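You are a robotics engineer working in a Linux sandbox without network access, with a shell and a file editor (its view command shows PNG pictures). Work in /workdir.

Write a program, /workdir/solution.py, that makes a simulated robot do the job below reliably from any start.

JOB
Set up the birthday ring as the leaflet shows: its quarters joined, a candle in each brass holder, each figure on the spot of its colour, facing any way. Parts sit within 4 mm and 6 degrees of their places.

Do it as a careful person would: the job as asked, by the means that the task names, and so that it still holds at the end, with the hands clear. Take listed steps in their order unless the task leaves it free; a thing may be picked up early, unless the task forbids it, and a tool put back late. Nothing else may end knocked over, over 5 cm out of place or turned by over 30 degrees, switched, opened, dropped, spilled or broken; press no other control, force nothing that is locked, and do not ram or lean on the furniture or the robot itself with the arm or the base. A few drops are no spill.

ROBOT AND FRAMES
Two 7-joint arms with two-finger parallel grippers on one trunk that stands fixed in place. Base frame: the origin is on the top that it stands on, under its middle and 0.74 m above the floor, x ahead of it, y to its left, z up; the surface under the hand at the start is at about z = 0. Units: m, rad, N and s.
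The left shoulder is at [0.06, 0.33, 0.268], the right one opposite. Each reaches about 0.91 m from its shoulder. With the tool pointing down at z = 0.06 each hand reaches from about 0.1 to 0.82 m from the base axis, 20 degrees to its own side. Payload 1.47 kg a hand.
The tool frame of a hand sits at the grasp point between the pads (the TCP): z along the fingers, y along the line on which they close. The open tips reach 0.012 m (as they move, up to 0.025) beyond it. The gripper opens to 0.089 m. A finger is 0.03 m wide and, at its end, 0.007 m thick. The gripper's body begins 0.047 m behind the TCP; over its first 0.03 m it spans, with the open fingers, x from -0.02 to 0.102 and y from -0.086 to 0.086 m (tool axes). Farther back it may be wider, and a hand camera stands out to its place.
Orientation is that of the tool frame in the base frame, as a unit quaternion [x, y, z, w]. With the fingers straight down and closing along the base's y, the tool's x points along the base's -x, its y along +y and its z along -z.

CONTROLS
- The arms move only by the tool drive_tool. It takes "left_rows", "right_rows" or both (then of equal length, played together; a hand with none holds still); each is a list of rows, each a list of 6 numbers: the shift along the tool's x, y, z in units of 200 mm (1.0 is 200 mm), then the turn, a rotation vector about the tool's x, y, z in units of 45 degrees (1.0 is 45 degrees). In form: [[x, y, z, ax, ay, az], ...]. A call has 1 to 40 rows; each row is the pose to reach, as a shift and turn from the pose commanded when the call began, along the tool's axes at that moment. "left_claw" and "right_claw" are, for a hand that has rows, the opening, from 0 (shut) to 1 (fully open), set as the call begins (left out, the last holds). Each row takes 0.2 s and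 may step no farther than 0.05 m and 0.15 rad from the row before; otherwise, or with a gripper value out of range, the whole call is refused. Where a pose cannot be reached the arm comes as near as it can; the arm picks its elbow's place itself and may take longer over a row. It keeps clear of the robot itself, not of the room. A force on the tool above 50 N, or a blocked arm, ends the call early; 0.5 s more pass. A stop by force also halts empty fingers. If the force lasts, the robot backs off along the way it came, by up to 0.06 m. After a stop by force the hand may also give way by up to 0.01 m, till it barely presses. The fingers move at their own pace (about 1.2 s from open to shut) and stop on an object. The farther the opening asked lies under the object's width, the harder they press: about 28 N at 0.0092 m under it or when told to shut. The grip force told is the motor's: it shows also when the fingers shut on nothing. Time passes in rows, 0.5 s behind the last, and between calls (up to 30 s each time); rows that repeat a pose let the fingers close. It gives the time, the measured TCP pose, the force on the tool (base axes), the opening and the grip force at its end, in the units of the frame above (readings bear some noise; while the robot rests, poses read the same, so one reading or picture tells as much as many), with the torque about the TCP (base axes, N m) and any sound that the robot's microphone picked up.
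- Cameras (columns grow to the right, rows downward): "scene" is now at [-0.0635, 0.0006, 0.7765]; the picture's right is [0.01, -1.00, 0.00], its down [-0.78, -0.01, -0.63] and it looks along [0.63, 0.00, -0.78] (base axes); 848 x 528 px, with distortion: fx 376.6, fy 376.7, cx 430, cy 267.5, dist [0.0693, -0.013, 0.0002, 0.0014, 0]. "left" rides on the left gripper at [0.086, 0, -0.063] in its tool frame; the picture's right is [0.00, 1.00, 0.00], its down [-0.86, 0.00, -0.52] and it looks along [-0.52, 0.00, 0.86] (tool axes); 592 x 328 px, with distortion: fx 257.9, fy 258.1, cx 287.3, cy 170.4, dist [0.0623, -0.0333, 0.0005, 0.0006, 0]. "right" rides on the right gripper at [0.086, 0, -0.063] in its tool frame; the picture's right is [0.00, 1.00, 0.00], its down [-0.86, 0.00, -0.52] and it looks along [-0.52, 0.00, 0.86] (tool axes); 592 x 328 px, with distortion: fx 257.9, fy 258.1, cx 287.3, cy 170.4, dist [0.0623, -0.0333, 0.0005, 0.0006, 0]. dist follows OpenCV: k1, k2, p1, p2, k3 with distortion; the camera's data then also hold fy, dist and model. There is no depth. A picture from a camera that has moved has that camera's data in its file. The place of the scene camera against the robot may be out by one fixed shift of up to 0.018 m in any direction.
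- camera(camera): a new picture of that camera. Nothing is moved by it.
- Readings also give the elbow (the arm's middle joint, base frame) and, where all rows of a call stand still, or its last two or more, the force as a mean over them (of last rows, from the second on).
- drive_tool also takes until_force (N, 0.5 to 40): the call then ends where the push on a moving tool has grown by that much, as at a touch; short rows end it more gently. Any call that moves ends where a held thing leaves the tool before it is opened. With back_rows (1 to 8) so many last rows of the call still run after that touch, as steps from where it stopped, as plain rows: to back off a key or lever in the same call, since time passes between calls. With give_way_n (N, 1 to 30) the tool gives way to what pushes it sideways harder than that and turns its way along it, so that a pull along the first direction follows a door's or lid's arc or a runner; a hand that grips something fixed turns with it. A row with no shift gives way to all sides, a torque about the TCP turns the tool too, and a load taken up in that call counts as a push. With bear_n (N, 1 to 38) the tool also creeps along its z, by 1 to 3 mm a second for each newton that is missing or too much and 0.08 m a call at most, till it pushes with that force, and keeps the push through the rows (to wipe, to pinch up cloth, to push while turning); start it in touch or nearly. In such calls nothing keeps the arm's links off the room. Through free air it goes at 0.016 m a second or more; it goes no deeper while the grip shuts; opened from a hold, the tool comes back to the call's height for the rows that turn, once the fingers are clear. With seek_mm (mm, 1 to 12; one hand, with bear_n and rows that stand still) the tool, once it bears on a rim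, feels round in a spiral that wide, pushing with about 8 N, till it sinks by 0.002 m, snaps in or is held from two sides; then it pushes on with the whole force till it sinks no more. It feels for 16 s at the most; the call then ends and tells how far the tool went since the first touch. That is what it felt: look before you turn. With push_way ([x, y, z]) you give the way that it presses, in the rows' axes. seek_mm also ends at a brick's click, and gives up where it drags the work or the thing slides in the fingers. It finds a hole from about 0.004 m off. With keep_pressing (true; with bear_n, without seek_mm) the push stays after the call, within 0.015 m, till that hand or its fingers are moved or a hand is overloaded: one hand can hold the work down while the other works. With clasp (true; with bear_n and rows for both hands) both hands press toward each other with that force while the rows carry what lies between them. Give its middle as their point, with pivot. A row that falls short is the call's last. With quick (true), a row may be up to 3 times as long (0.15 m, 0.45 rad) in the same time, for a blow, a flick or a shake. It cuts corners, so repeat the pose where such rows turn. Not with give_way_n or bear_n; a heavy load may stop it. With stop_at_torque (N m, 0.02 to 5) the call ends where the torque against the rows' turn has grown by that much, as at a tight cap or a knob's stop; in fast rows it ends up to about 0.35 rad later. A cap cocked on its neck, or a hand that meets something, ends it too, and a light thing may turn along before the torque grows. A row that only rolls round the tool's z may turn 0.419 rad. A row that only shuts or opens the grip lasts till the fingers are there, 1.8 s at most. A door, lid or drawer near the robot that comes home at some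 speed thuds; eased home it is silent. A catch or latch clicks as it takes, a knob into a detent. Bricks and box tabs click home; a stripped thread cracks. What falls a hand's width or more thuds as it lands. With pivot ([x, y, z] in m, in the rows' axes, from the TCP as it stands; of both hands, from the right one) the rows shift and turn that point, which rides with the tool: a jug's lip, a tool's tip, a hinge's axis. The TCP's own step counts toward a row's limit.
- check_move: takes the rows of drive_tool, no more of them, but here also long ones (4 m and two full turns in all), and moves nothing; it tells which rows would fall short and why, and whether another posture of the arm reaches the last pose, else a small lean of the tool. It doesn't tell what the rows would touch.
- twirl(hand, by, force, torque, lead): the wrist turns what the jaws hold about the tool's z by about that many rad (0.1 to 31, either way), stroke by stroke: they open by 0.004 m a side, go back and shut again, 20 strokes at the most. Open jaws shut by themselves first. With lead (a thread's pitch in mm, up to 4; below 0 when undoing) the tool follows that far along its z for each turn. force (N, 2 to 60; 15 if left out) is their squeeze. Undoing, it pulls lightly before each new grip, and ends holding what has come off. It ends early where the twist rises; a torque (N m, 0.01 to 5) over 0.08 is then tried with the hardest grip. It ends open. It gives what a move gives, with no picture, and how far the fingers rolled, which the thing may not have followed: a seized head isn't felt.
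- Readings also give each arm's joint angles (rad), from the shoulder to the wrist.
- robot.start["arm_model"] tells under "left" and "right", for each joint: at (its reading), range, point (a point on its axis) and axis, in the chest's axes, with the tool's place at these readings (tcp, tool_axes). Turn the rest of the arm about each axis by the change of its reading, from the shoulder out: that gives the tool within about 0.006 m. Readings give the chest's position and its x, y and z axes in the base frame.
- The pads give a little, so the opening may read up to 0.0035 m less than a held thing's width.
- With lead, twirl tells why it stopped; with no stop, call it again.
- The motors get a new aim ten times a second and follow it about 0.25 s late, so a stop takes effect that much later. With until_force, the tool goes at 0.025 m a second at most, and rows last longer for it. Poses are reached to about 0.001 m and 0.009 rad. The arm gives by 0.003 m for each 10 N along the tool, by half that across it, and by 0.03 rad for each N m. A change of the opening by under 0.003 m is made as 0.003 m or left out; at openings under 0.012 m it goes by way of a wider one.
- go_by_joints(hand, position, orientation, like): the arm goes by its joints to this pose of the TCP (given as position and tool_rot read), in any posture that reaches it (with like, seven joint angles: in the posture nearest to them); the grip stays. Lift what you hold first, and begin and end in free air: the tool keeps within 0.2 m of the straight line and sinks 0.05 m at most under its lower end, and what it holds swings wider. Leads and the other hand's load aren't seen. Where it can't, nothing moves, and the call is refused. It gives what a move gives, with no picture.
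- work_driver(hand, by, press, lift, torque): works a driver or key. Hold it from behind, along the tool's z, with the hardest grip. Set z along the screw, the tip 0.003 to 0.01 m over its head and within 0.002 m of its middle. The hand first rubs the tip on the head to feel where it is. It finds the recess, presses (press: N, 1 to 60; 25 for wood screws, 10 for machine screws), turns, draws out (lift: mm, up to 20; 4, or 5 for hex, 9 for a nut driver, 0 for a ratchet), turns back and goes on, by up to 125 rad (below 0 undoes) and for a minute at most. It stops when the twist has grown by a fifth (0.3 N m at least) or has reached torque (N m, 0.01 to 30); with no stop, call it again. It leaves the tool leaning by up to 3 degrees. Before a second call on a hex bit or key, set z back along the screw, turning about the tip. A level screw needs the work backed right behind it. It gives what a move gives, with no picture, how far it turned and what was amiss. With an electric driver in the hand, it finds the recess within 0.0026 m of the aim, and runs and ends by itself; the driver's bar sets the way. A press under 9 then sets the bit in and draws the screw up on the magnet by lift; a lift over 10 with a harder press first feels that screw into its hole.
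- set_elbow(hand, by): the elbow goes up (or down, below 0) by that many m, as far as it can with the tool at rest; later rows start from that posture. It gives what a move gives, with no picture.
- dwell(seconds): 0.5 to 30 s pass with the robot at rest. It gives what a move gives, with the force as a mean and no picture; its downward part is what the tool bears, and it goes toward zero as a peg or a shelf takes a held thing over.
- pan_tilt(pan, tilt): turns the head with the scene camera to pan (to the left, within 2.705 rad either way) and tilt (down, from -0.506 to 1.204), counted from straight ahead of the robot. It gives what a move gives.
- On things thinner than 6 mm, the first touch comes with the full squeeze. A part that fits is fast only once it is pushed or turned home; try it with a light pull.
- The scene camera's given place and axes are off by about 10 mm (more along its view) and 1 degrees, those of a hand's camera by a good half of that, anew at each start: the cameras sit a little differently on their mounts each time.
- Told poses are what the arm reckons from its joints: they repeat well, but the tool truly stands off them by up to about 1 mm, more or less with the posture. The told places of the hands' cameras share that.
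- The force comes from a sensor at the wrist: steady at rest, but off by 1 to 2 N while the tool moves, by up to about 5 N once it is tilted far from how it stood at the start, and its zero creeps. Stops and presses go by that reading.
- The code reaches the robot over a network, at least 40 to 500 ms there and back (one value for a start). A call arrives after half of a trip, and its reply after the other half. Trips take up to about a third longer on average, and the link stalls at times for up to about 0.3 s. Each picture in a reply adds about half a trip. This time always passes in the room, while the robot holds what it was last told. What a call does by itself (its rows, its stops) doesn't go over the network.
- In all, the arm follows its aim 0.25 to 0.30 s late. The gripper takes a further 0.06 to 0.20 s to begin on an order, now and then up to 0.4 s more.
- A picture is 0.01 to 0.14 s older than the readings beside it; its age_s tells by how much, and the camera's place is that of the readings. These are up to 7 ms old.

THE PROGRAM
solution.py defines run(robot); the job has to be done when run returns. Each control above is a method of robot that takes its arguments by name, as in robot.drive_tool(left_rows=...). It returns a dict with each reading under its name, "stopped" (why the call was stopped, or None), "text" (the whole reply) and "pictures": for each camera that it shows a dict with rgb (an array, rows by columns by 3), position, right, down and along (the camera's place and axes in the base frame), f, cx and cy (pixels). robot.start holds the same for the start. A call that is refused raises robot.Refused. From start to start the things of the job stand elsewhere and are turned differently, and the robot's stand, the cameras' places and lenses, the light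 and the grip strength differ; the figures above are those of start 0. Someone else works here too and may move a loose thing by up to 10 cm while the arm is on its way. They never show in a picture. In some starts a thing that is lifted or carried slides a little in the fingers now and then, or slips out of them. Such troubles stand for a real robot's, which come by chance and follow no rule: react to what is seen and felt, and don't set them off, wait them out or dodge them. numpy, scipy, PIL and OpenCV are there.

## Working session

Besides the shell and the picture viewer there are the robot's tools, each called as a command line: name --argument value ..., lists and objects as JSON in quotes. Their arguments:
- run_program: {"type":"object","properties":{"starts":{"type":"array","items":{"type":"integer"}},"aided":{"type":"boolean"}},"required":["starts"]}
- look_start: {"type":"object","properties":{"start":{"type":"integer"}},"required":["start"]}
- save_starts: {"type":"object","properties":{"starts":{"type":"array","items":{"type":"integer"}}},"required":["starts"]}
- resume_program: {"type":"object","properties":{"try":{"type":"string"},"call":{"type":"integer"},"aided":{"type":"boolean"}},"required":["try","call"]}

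Start 0 reads:
time_s: 0.0
left_position: [0.3683, 0.2806, 0.3423]
left_tool_rot: [0.0, 1.0, 0.001, 0.001]
left_ft_force: [0.0, 0.0, 0.0]
left_moment: [0.0, 0.0, 0.0]
left_finger_gap: 0.0888
left_grip_force: 0.0
left_joint angles: [0.843, -0.66, -0.471, 2.217, -0.284, 1.531, -2.67]
left_elbow: [-0.0169, 0.4521, 0.528]
right_position: [0.3903, -0.0315, 0.3144]
right_tool_rot: [0.0, 1.0, 0.0, 0.0]
right_ft_force: [0.0, 0.0, 0.0]
right_moment: [0.0, 0.0, 0.0]
right_finger_gap: 0.0888
right_grip_force: 0.1
right_joint angles: [0.665, -0.117, 0.065, 1.922, 0.009, 1.337, -2.414]
right_elbow: [0.0719, -0.3159, 0.5652]
chest position: [0.0001, -0.0001, 0.2679]
chest axes: [[1.0, 0.0004, 0.0], [-0.0004, 1.0, 0.0], [0.0, 0.0, 1.0]]
head pan, tilt: [0.007, 0.895]
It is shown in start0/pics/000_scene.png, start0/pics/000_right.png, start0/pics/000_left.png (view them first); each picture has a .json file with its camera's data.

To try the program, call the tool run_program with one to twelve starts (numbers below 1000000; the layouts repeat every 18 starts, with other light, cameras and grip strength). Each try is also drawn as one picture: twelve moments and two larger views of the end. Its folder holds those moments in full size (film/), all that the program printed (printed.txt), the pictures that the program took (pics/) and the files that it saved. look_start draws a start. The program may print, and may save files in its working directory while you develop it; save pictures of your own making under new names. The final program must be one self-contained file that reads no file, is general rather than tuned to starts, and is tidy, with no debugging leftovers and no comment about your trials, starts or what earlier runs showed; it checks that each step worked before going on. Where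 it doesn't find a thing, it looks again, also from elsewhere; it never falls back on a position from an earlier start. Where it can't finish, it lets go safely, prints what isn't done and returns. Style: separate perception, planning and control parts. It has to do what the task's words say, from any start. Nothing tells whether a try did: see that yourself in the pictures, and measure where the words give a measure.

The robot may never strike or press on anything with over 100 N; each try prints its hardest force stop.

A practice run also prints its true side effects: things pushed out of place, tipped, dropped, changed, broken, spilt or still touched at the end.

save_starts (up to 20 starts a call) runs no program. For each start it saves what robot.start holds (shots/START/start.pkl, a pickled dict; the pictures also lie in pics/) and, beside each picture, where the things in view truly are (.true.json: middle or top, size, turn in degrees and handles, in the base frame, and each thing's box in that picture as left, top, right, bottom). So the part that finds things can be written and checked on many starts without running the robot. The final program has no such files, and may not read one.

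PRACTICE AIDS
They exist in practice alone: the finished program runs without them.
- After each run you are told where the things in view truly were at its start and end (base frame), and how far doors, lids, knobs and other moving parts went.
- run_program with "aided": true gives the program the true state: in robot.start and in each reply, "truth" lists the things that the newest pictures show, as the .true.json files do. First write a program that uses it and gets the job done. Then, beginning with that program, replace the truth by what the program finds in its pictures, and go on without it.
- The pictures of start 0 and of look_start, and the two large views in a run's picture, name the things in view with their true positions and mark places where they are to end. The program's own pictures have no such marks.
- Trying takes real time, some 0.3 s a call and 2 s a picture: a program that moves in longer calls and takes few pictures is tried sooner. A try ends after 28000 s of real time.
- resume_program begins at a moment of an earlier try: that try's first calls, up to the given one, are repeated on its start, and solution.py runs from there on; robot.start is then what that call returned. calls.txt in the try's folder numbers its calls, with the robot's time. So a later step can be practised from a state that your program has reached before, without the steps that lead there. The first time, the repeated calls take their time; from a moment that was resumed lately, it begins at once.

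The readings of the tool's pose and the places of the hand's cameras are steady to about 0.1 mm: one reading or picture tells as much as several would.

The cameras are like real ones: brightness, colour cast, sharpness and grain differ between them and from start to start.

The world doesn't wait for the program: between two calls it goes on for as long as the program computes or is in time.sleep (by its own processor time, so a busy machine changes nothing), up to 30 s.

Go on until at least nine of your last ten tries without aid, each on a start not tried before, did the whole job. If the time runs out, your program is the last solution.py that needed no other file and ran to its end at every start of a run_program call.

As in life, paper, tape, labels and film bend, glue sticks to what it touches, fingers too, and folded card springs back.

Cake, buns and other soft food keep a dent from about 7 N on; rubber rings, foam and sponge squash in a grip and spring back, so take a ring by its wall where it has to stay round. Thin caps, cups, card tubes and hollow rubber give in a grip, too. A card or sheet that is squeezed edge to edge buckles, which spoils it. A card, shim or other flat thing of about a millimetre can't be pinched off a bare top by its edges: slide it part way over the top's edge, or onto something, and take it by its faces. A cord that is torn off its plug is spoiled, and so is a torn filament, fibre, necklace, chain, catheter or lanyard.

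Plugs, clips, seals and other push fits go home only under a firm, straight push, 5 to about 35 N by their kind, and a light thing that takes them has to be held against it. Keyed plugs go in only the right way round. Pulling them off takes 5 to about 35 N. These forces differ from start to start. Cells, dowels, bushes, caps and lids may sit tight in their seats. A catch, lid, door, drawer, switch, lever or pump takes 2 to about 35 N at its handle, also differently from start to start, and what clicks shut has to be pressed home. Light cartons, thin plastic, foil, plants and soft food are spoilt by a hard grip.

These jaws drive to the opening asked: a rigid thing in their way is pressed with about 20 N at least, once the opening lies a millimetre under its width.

```bash
cd /workdir; ls -laR . | head -50; cat start0/pics/*.json; nproc; free -g; python3 -c "import cv2, scipy, numpy; print(cv2.__version__, scipy.__version__, numpy.__version__)"
```

```text
.:
total 16
drwxr-xr-x  4 agent agent 4096 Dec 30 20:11 .
drwxr-xr-x 22 root  root  4096 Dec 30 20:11 ..
drwxr-xr-x  2 agent agent 4096 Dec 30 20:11 pics
drwxr-xr-x  3 agent agent 4096 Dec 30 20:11 start0

./pics:
total 8
drwxr-xr-x 2 agent agent 4096 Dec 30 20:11 .
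drwxr-xr-x 4 agent agent 4096 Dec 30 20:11 ..

./start0:
total 12
drwxr-xr-x 3 agent agent 4096 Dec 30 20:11 .
drwxr-xr-x 4 agent agent 4096 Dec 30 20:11 ..
drwxr-xr-x 2 agent agent 4096 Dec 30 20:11 pics

./start0/pics:
total 1196
drwxr-xr-x 2 agent agent   4096 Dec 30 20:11 .
drwxr-xr-x 3 agent agent   4096 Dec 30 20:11 ..
-rw-r--r-- 1 agent agent    272 Jan  1  1970 000_left.json
-rw-r--r-- 1 agent agent 314410 Jan  1  1970 000_left.png
-rw-r--r-- 1 agent agent    271 Jan  1  1970 000_right.json
-rw-r--r-- 1 agent agent 303555 Jan  1  1970 000_right.png
-rw-r--r-- 1 agent agent    273 Jan  1  1970 000_scene.json
-rw-r--r-- 1 agent agent 578563 Jan  1  1970 000_scene.png
{"position": [0.2829, 0.2809, 0.4041], "right": [0.0016, 1.0, 0.0013], "down": [0.8553, -0.002, 0.5182], "along": [0.5182, 0.0003, -0.8553], "f": 257.9, "cx": 287.3, "cy": 170.4, "fy": 258.1, "dist": [0.0623, -0.0333, 0.0005, 0.0006, 0], "model": "radial", "age_s": 0.103}{"position": [0.3034, -0.0313, 0.377], "right": [0.0011, 1.0, -0.0006], "down": [0.856, -0.0006, 0.517], "along": [0.517, -0.0012, -0.856], "f": 257.9, "cx": 287.3, "cy": 170.4, "fy": 258.1, "dist": [0.0623, -0.0333, 0.0005, 0.0006, 0], "model": "radial", "age_s": 0.103}{"position": [-0.0635, 0.0006, 0.7765], "right": [0.0069, -1.0, 0.0], "down": [-0.7804, -0.0054, -0.6252], "along": [0.6252, 0.0043, -0.7804], "f": 376.6, "cx": 430.0, "cy": 267.5, "fy": 376.7, "dist": [0.0693, -0.013, 0.0002, 0.0014, 0], "model": "radial", "age_s": 0.112}2
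               total        used        free      shared  buff/cache   available
Mem:               3           0           3           0           0           3
Swap:              0           0           0
4.12.0 1.16.1 2.3.5
```

View /workdir/start0/pics/000_scene.png

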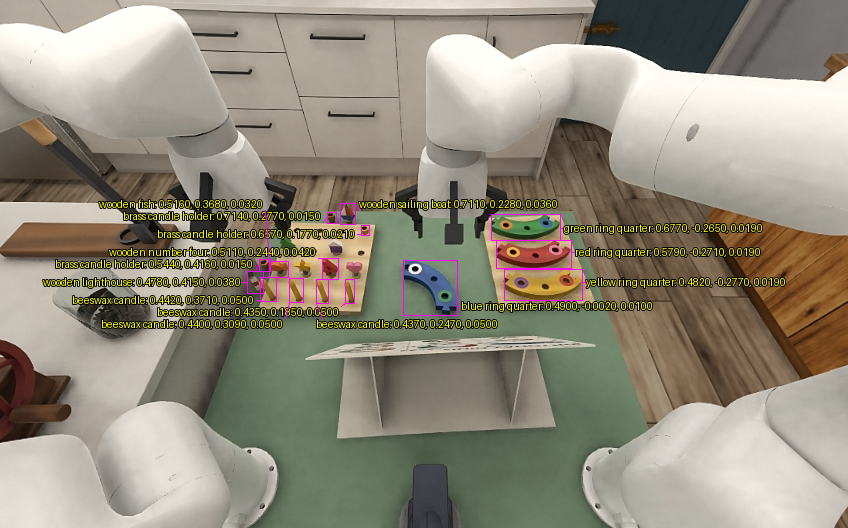

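View /workdir/start0/pics/000_right.png

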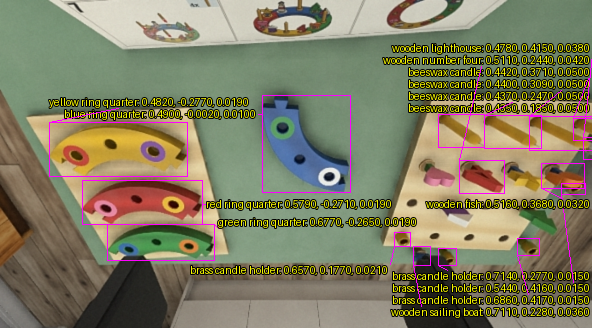

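View /workdir/start0/pics/000_left.png

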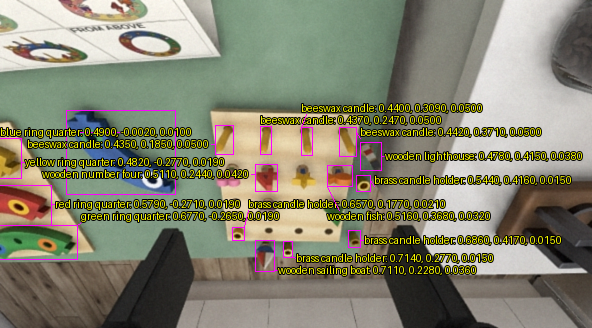

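save_starts --starts '[0,1,2,3,4,5,6,7,8,9,10,11,12,13,14,15,16,17]'

```text
shots/0: start.pkl, pics/000_scene.true.json, pics/000_right.true.json, pics/000_left.true.json
shots/1: start.pkl, pics/000_scene.true.json, pics/000_right.true.json, pics/000_left.true.json
shots/2: start.pkl, pics/000_scene.true.json, pics/000_right.true.json, pics/000_left.true.json
shots/3: start.pkl, pics/000_scene.true.json, pics/000_right.true.json, pics/000_left.true.json
shots/4: start.pkl, pics/000_scene.true.json, pics/000_right.true.json, pics/000_left.true.json
shots/5: start.pkl, pics/000_scene.true.json, pics/000_right.true.json, pics/000_left.true.json
shots/6: start.pkl, pics/000_scene.true.json, pics/000_right.true.json, pics/000_left.true.json
shots/7: start.pkl, pics/000_scene.true.json, pics/000_right.true.json, pics/000_left.true.json
shots/8: start.pkl, pics/000_scene.true.json, pics/000_right.true.json, pics/000_left.true.json
shots/9: start.pkl, pics/000_scene.true.json, pics/000_right.true.json, pics/000_left.true.json
shots/10: start.pkl, pics/000_scene.true.json, pics/000_right.true.json, pics/000_left.true.json
shots/11: start.pkl, pics/000_scene.true.json, pics/000_right.true.json, pics/000_left.true.json
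shots/12: start.pkl, pics/000_scene.true.json, pics/000_right.true.json, pics/000_left.true.json
shots/13: start.pkl, pics/000_scene.true.json, pics/000_right.true.json, pics/000_left.true.json
shots/14: start.pkl, pics/000_scene.true.json, pics/000_right.true.json, pics/000_left.true.json
shots/15: start.pkl, pics/000_scene.true.json, pics/000_right.true.json, pics/000_left.true.json
shots/16: start.pkl, pics/000_scene.true.json, pics/000_right.true.json, pics/000_left.true.json
shots/17: start.pkl, pics/000_scene.true.json, pics/000_right.true.json, pics/000_left.true.json
```

```bash
cd /workdir; ls -R shots/0; cat shots/0/pics/000_scene.true.json; echo; python3 -c "
import pickle
d=pickle.load(open('shots/0/start.pkl','rb'))
for k,v in d.items():
    if k=='pictures':
        for c,p in v.items(): print(c,{a:(b if a!='rgb' else b.shape) for a,b in p.items()})
    else: print(k,repr(v))
"
```

```text
shots/0:
pics
start.pkl

shots/0/pics:
000_left.json
000_left.png
000_left.true.json
000_right.json
000_right.png
000_right.true.json
000_scene.json
000_scene.png
000_scene.true.json
{"time_s": 0.0, "things": [{"name": "blue ring quarter", "centre": [0.49, -0.002, 0.01], "size": [0.19, 0.075, 0.02], "yaw": -138.0, "tilt": 0, "foot_top_z": [0.0, 0.02], "box": [403, 260, 457, 315]}, {"name": "green ring quarter", "centre": [0.677, -0.265, 0.019], "size": [0.19, 0.075, 0.02], "yaw": 94.0, "tilt": 0, "foot_top_z": [0.009, 0.029], "box": [491, 214, 560, 240]}, {"name": "yellow ring quarter", "centre": [0.482, -0.277, 0.019], "size": [0.19, 0.075, 0.02], "yaw": 94.0, "tilt": 0, "foot_top_z": [0.009, 0.029], "box": [504, 269, 582, 300]}, {"name": "red ring quarter", "centre": [0.579, -0.271, 0.019], "size": [0.19, 0.075, 0.02], "yaw": 94.0, "tilt": 0, "foot_top_z": [0.009, 0.029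], "box": [496, 240, 571, 268]}, {"name": "brass candle holder", "centre": [0.657, 0.177, 0.021], "size": [0.021, 0.021, 0.029], "yaw": 88.0, "tilt": 0, "foot_top_z": [0.006, 0.035], "box": [361, 225, 369, 235]}, {"name": "beeswax candle", "centre": [0.435, 0.185, 0.05], "size": [0.012, 0.012, 0.09], "yaw": 88.0, "tilt": 0, "foot_top_z": [0.005, 0.095], "box": [345, 279, 354, 303]}, {"name": "brass candle holder", "centre": [0.714, 0.277, 0.015], "size": [0.021, 0.021, 0.029], "yaw": -156.0, "tilt": 0, "foot_top_z": [0.0, 0.029], "box": [327, 212, 336, 223]}, {"name": "beeswax candle", "centre": [0.437, 0.247, 0.05], "size": [0.012, 0.012, 0.09], "yaw": 88.0, "tilt": 0, "foot_top_z": [0.005, 0.095], "box": [316, 279, 328, 303]}, {"name": "brass candle holder", "centre": [0.544, 0.416, 0.015], "size": [0.021, 0.021, 0.029], "yaw": 75.0, "tilt": 0, "foot_top_z": [0.0, 0.029], "box": [259, 259, 270, 271]}, {"name": "beeswax candle", "centre": [0.44, 0.309, 0.05], "size": [0.012, 0.012, 0.09], "yaw": 88.0, "tilt": 0, "foot_top_z": [0.005, 0.095], "box": [289, 278, 303, 302]}, {"name": "brass candle holder", "centre": [0.686, 0.417, 0.015], "size": [0.021, 0.021, 0.029], "yaw": -70.0, "tilt": 0, "foot_top_z": [0.0, 0.029]}, {"name": "beeswax candle", "centre": [0.442, 0.371, 0.05], "size": [0.012, 0.012, 0.09], "yaw": 88.0, "tilt": 0, "foot_top_z": [0.005, 0.095], "box": [260, 277, 276, 301]}, {"name": "wooden number four", "centre": [0.511, 0.244, 0.042], "size": [0.036, 0.022, 0.071], "yaw": 88.0, "tilt": 0, "foot_top_z": [0.006, 0.077], "box": [322, 258, 338, 279]}, {"name": "wooden sailing boat", "centre": [0.711, 0.228, 0.036], "size": [0.04, 0.022, 0.071], "yaw": 83.0, "tilt": 0, "foot_top_z": [0.0, 0.071], "box": [340, 203, 355, 224]}, {"name": "wooden fish", "centre":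 [0.516, 0.368, 0.032], "size": [0.04, 0.022, 0.053], "yaw": 88.0, "tilt": 0, "foot_top_z": [0.006, 0.059], "box": [269, 261, 288, 277]}, {"name": "wooden lighthouse", "centre": [0.478, 0.415, 0.038], "size": [0.024, 0.022, 0.075], "yaw": -149.0, "tilt": 0, "foot_top_z": [0.0, 0.075], "box": [247, 271, 263, 293]}]}
stopped None
text 'time_s: 0.0\nleft_position: [0.3683, 0.2806, 0.3423]\nleft_tool_rot: [0.0, 1.0, 0.001, 0.001]\nleft_ft_force: [0.0, 0.0, 0.0]\nleft_moment: [0.0, 0.0, 0.0]\nleft_finger_gap: 0.0888\nleft_grip_force: 0.0\nleft_joint angles: [0.843, -0.66, -0.471, 2.217, -0.284, 1.531, -2.67]\nleft_elbow: [-0.0169, 0.4521, 0.528]\nright_position: [0.3903, -0.0315, 0.3144]\nright_tool_rot: [0.0, 1.0, 0.0, 0.0]\nright_ft_force: [0.0, 0.0, 0.0]\nright_moment: [0.0, 0.0, 0.0]\nright_finger_gap: 0.0888\nright_grip_force: 0.1\nright_joint angles: [0.665, -0.117, 0.065, 1.922, 0.009, 1.337, -2.414]\nright_elbow: [0.0719, -0.3159, 0.5652]\nchest position: [0.0001, -0.0001, 0.2679]\nchest axes: [[1.0, 0.0004, 0.0], [-0.0004, 1.0, 0.0], [0.0, 0.0, 1.0]]\nhead pan, tilt: [0.007, 0.895]'
time_s 0.0
left_position [0.3683, 0.2806, 0.3423]
left_tool_rot [0.0, 1.0, 0.001, 0.001]
left_ft_force [0.0, 0.0, 0.0]
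left_moment [0.0, 0.0, 0.0]
left_finger_gap 0.0888
left_grip_force 0.0
left_joint angles [0.843, -0.66, -0.471, 2.217, -0.284, 1.531, -2.67]
left_elbow [-0.0169, 0.4521, 0.528]
right_position [0.3903, -0.0315, 0.3144]
right_tool_rot [0.0, 1.0, 0.0, 0.0]
right_ft_force [0.0, 0.0, 0.0]
right_moment [0.0, 0.0, 0.0]
right_finger_gap 0.0888
right_grip_force 0.1
right_joint angles [0.665, -0.117, 0.065, 1.922, 0.009, 1.337, -2.414]
right_elbow [0.0719, -0.3159, 0.5652]
chest position [0.0001, -0.0001, 0.2679]
chest axes [[1.0, 0.0004, 0.0], [-0.0004, 1.0, 0.0], [0.0, 0.0, 1.0]]
head pan, tilt [0.007, 0.895]
scene {'position': array([-6.350e-02,  6.000e-04,  7.765e-01]), 'right': array([ 0.0069, -1.    ,  0.    ]), 'down': array([-0.7804, -0.0054, -0.6252]), 'along': array([ 0.6252,  0.0043, -0.7804]), 'f': 376.6, 'cx': 430.0, 'cy': 267.5, 'fy': 376.7, 'dist': array([ 0.0693, -0.013 ,  0.0002,  0.0014,  0.    ]), 'model': 'radial', 'age_s': 0.112, 'rgb': (528, 848, 3)}
right {'position': array([ 0.3034, -0.0313,  0.377 ]), 'right': array([ 1.1e-03,  1.0e+00, -6.0e-04]), 'down': array([ 8.56e-01, -6.00e-04,  5.17e-01]), 'along': array([ 0.517 , -0.0012, -0.856 ]), 'f': 257.9, 'cx': 287.3, 'cy': 170.4, 'fy': 258.1, 'dist': array([ 0.0623, -0.0333,  0.0005,  0.0006,  0.    ]), 'model': 'radial', 'age_s': 0.103, 'rgb': (328, 592, 3)}
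left {'position': array([0.2829, 0.2809, 0.4041]), 'right': array([0.0016, 1.    , 0.0013]), 'down': array([ 0.8553, -0.002 ,  0.5182]), 'along': array([ 5.182e-01,  3.000e-04, -8.553e-01]), 'f': 257.9, 'cx': 287.3, 'cy': 170.4, 'fy': 258.1, 'dist': array([ 0.0623, -0.0333,  0.0005,  0.0006,  0.    ]), 'model': 'radial', 'age_s': 0.103, 'rgb': (328, 592, 3)}
arm_model {'left': {'at': [0.84247, -0.65904, -0.47072, 2.21692, -0.28414, 1.52996, -2.67018], 'range': [[-3.05433, 3.05433], [-2.02458, 2.05949], [-3.05433, 3.05433], [-0.05236, 3.15905], [-3.05433, 3.05433], [-1.65806, 3.10669], [-3.05433, 3.05433]], 'point': [[0.06, 0.33, 0.0], [0.06, 0.33, 0.0], [-0.0594, 0.4639, 0.2317], [-0.017, 0.4521, 0.2603], [0.3003, 0.3145, 0.3209], [0.3003, 0.3145, 0.3209], [0.3681, 0.2801, 0.224]], 'axis': [[0.0, 0.0, -1.0], [0.7463, 0.6656, 0.0], [0.4076, -0.457, -0.7906], [0.4265, 0.8608, -0.2777], [-0.8901, 0.454, 0.0403], [0.4545, 0.8907, 0.0026], [-0.0016, -0.0021, 1.0]], 'slides': [False, False, False, False, False, False, False], 'tcp': [0.3684, 0.2804, 0.0742], 'tool_axes': [[-1.0, 0.0004, -0.0016], [0.0004, 1.0, 0.0021], [0.0016, 0.0021, -1.0]]}, 'right': {'at': [0.66584, -0.11694, 0.06458, 1.92073, 0.00785, 1.33745, -2.41362], 'range': [[-3.05433, 3.05433], [-2.02458, 2.05949], [-3.05433, 3.05433], [-0.05236, 3.15905], [-3.05433, 3.05433], [-1.65806, 3.10669], [-3.05433, 3.05433]], 'point': [[0.06, -0.33, 0.0], [0.06, -0.33, 0.0], [0.0331, -0.3511, 0.291], [0.072, -0.3163, 0.2971], [0.3336, -0.0822, 0.2934], [0.3336, -0.0822, 0.2934], [0.3904, -0.0316, 0.1964]], 'axis': [[0.0, 0.0, 1.0], [-0.6177, 0.7864, 0.0], [-0.0917, -0.072, 0.9932], [-0.6668, 0.7452, -0.0075], [0.7262, 0.6475, -0.2312], [-0.6655, 0.7464, 0.0001], [0.0, 0.0002, -1.0]], 'slides': [False, False, False, False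, False, False, False], 'tcp': [0.3904, -0.0316, 0.0466], 'tool_axes': [[-1.0, -0.0002, 0.0], [-0.0002, 1.0, 0.0002], [0.0, 0.0002, -1.0]]}}
```

```bash
cd /workdir; mkdir -p v; cat > mont.py <<'E'
import sys, cv2, numpy as np
def mont(files, out, cols=2, scale=1.0, crop=None):
    ims=[]
    for f in files:
        im=cv2.imread(f) if isinstance(f,str) else f
        if crop: im=im[crop[1]:crop[3],crop[0]:crop[2]]
        im=cv2.resize(im,None,fx=scale,fy=scale,interpolation=cv2.INTER_CUBIC)
        ims.append(im)
    h=max(i.shape[0] for i in ims); w=max(i.shape[1] for i in ims)
    rows=(len(ims)+cols-1)//cols
    M=np.zeros((rows*h,cols*w,3),np.uint8)
    for k,i in enumerate(ims):
        M[(k//cols)*h:(k//cols)*h+i.shape[0],(k%cols)*w:(k%cols)*w+i.shape[1]]=i
    cv2.imwrite(out,M)
E
python3 -c "
from mont import *
mont([f'shots/{i}/pics/000_scene.png' for i in range(9)],'v/a.png',3,1.3,(200,150,660,460))
mont([f'shots/{i}/pics/000_scene.png' for i in range(9,18)],'v/b.png',3,1.3,(200,150,660,460))
mont([f'shots/0/pics/000_{c}.png' for c in ['left','right']],'v/c.png',1,2.5)
"
python3 - <<'E'
import json
for s in range(18):
    T={}
    for c in ['scene','left','right']:
        for t in json.load(open(f'/workdir/shots/{s}/pics/000_{c}.true.json'))['things']:
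            T[(t['name'],tuple(t['centre']))]=t
    print('start',s)
    for k in sorted(T):
        t=T[k]; print('  ',t['name'],t['centre'],t['size'],t['yaw'],t['tilt'],t['foot_top_z'], {a:b for a,b in t.items() if a not in ('name','centre','size','yaw','tilt','foot_top_z','box')} or '')
    if s>=3: break
E
```

```text
start 0
   beeswax candle [0.435, 0.185, 0.05] [0.012, 0.012, 0.09] 88.0 0 [0.005, 0.095] 
   beeswax candle [0.437, 0.247, 0.05] [0.012, 0.012, 0.09] 88.0 0 [0.005, 0.095] 
   beeswax candle [0.44, 0.309, 0.05] [0.012, 0.012, 0.09] 88.0 0 [0.005, 0.095] 
   beeswax candle [0.442, 0.371, 0.05] [0.012, 0.012, 0.09] 88.0 0 [0.005, 0.095] 
   blue ring quarter [0.49, -0.002, 0.01] [0.19, 0.075, 0.02] -138.0 0 [0.0, 0.02] 
   brass candle holder [0.544, 0.416, 0.015] [0.021, 0.021, 0.029] 75.0 0 [0.0, 0.029] 
   brass candle holder [0.657, 0.177, 0.021] [0.021, 0.021, 0.029] 88.0 0 [0.006, 0.035] 
   brass candle holder [0.686, 0.417, 0.015] [0.021, 0.021, 0.029] -70.0 0 [0.0, 0.029] 
   brass candle holder [0.714, 0.277, 0.015] [0.021, 0.021, 0.029] -156.0 0 [0.0, 0.029] 
   green ring quarter [0.677, -0.265, 0.019] [0.19, 0.075, 0.02] 94.0 0 [0.009, 0.029] 
   red ring quarter [0.579, -0.271, 0.019] [0.19, 0.075, 0.02] 94.0 0 [0.009, 0.029] 
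   wooden fish [0.516, 0.368, 0.032] [0.04, 0.022, 0.053] 88.0 0 [0.006, 0.059] 
   wooden lighthouse [0.478, 0.415, 0.038] [0.024, 0.022, 0.075] -149.0 0 [0.0, 0.075] 
   wooden number four [0.511, 0.244, 0.042] [0.036, 0.022, 0.071] 88.0 0 [0.006, 0.077] 
   wooden sailing boat [0.711, 0.228, 0.036] [0.04, 0.022, 0.071] 83.0 0 [0.0, 0.071] 
   yellow ring quarter [0.482, -0.277, 0.019] [0.19, 0.075, 0.02] 94.0 0 [0.009, 0.029] 
start 1
   beeswax candle [0.399, 0.192, 0.05] [0.012, 0.012, 0.09] 90.0 0 [0.005, 0.095] 
   beeswax candle [0.399, 0.254, 0.05] [0.012, 0.012, 0.09] 90.0 0 [0.005, 0.095] 
   beeswax candle [0.399, 0.316, 0.05] [0.012, 0.012, 0.09] 90.0 0 [0.005, 0.095] 
   beeswax candle [0.399, 0.378, 0.05] [0.012, 0.012, 0.09] 90.0 0 [0.005, 0.095] 
   blue ring quarter [0.452, -0.045, 0.01] [0.19, 0.075, 0.02] 170.0 0 [0.0, 0.02] 
   brass candle holder [0.621, 0.316, 0.021] [0.021, 0.021, 0.029] 90.0 0 [0.006, 0.035] 
   brass candle holder [0.621, 0.378, 0.021] [0.021, 0.021, 0.029] 90.0 0 [0.006, 0.035] 
   brass candle holder [0.637, 0.153, 0.015] [0.021, 0.021, 0.029] -154.0 0 [0.0, 0.029] 
   brass candle holder [0.666, 0.329, 0.015] [0.021, 0.021, 0.029] -11.0 0 [0.0, 0.029] 
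   green ring quarter [0.595, -0.271, 0.019] [0.19, 0.075, 0.02] 101.0 0 [0.009, 0.029] 
   red ring quarter [0.477, -0.246, 0.019] [0.19, 0.075, 0.02] 92.0 0 [0.009, 0.029] 
   wooden fish [0.473, 0.378, 0.032] [0.04, 0.022, 0.053] 90.0 0 [0.006, 0.059] 
   wooden lighthouse [0.547, 0.316, 0.044] [0.024, 0.022, 0.075] 90.0 0 [0.006, 0.081] 
   wooden number four [0.473, 0.254, 0.042] [0.036, 0.022, 0.071] 90.0 0 [0.006, 0.077] 
   wooden sailing boat [0.532, 0.094, 0.009] [0.04, 0.022, 0.071] 11.0 95 [-0.008, 0.026] 
   yellow ring quarter [0.38, -0.249, 0.019] [0.19, 0.075, 0.02] 92.0 0 [0.009, 0.029] 
start 2
   beeswax candle [0.438, 0.2, 0.05] [0.012, 0.012, 0.09] 89.0 0 [0.005, 0.095] 
   beeswax candle [0.439, 0.262, 0.05] [0.012, 0.012, 0.09] 89.0 0 [0.005, 0.095] 
   beeswax candle [0.44, 0.324, 0.05] [0.012, 0.012, 0.09] 89.0 0 [0.005, 0.095] 
   beeswax candle [0.441, 0.386, 0.05] [0.012, 0.012, 0.09] 89.0 0 [0.005, 0.095] 
   blue ring quarter [0.488, 0.021, 0.01] [0.19, 0.075, 0.02] -170.0 0 [0.0, 0.02] 
   brass candle holder [0.659, 0.196, 0.021] [0.021, 0.021, 0.029] 89.0 0 [0.006, 0.035] 
   brass candle holder [0.661, 0.258, 0.021] [0.021, 0.021, 0.029] 89.0 0 [0.006, 0.035] 
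   brass candle holder [0.662, 0.32, 0.021] [0.021, 0.021, 0.029] 89.0 0 [0.006, 0.035] 
   brass candle holder [0.717, 0.341, 0.015] [0.021, 0.021, 0.029] -53.0 0 [0.0, 0.029] 
   green ring quarter [0.674, -0.217, 0.019] [0.19, 0.075, 0.02] 116.0 0 [0.009, 0.029] 
   red ring quarter [0.544, -0.282, 0.019] [0.19, 0.075, 0.02] 91.0 0 [0.009, 0.029] 
   wooden fish [0.515, 0.384, 0.032] [0.04, 0.022, 0.053] 89.0 0 [0.006, 0.059] 
   wooden lighthouse [0.708, 0.256, 0.038] [0.024, 0.022, 0.075] 180.0 0 [0.0, 0.075] 
   wooden number four [0.513, 0.26, 0.042] [0.036, 0.022, 0.071] 89.0 0 [0.006, 0.077] 
   wooden sailing boat [0.585, 0.197, 0.042] [0.04, 0.022, 0.071] 89.0 0 [0.006, 0.077] 
   yellow ring quarter [0.447, -0.283, 0.019] [0.19, 0.075, 0.02] 91.0 0 [0.009, 0.029] 
start 3
   beeswax candle [0.433, 0.352, 0.05] [0.012, 0.012, 0.09] 91.0 0 [0.005, 0.095] 
   beeswax candle [0.434, 0.29, 0.05] [0.012, 0.012, 0.09] 91.0 0 [0.005, 0.095] 
   beeswax candle [0.435, 0.228, 0.05] [0.012, 0.012, 0.09] 91.0 0 [0.005, 0.095] 
   beeswax candle [0.436, 0.166, 0.05] [0.012, 0.012, 0.09] 91.0 0 [0.005, 0.095] 
   blue ring quarter [0.487, 0.004, 0.01] [0.19, 0.075, 0.02] -39.0 0 [0.0, 0.02] 
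   brass candle holder [0.657, 0.231, 0.021] [0.021, 0.021, 0.029] 91.0 0 [0.006, 0.035] 
   brass candle holder [0.658, 0.169, 0.021] [0.021, 0.021, 0.029] 91.0 0 [0.006, 0.035] 
   brass candle holder [0.712, 0.353, 0.015] [0.021, 0.021, 0.029] -84.0 0 [0.0, 0.029] 
   brass candle holder [0.712, 0.414, 0.015] [0.021, 0.021, 0.029] -152.0 0 [0.0, 0.029] 
   green ring quarter [0.716, -0.167, 0.019] [0.19, 0.075, 0.02] -108.0 12 [-0.005, 0.042] 
   red ring quarter [0.56, -0.278, 0.019] [0.19, 0.075, 0.02] 88.0 0 [0.009, 0.029] 
   wooden fish [0.507, 0.353, 0.032] [0.04, 0.022, 0.053] 91.0 0 [0.006, 0.059] 
   wooden lighthouse [0.582, 0.292, 0.044] [0.024, 0.022, 0.075] 91.0 0 [0.006, 0.081] 
   wooden number four [0.509, 0.229, 0.042] [0.036, 0.022, 0.071] 91.0 0 [0.006, 0.077] 
   wooden sailing boat [0.584, 0.168, 0.042] [0.04, 0.022, 0.071] 91.0 0 [0.006, 0.077] 
   yellow ring quarter [0.455, -0.204, 0.019] [0.19, 0.075, 0.02] 89.0 0 [0.009, 0.029] 
```

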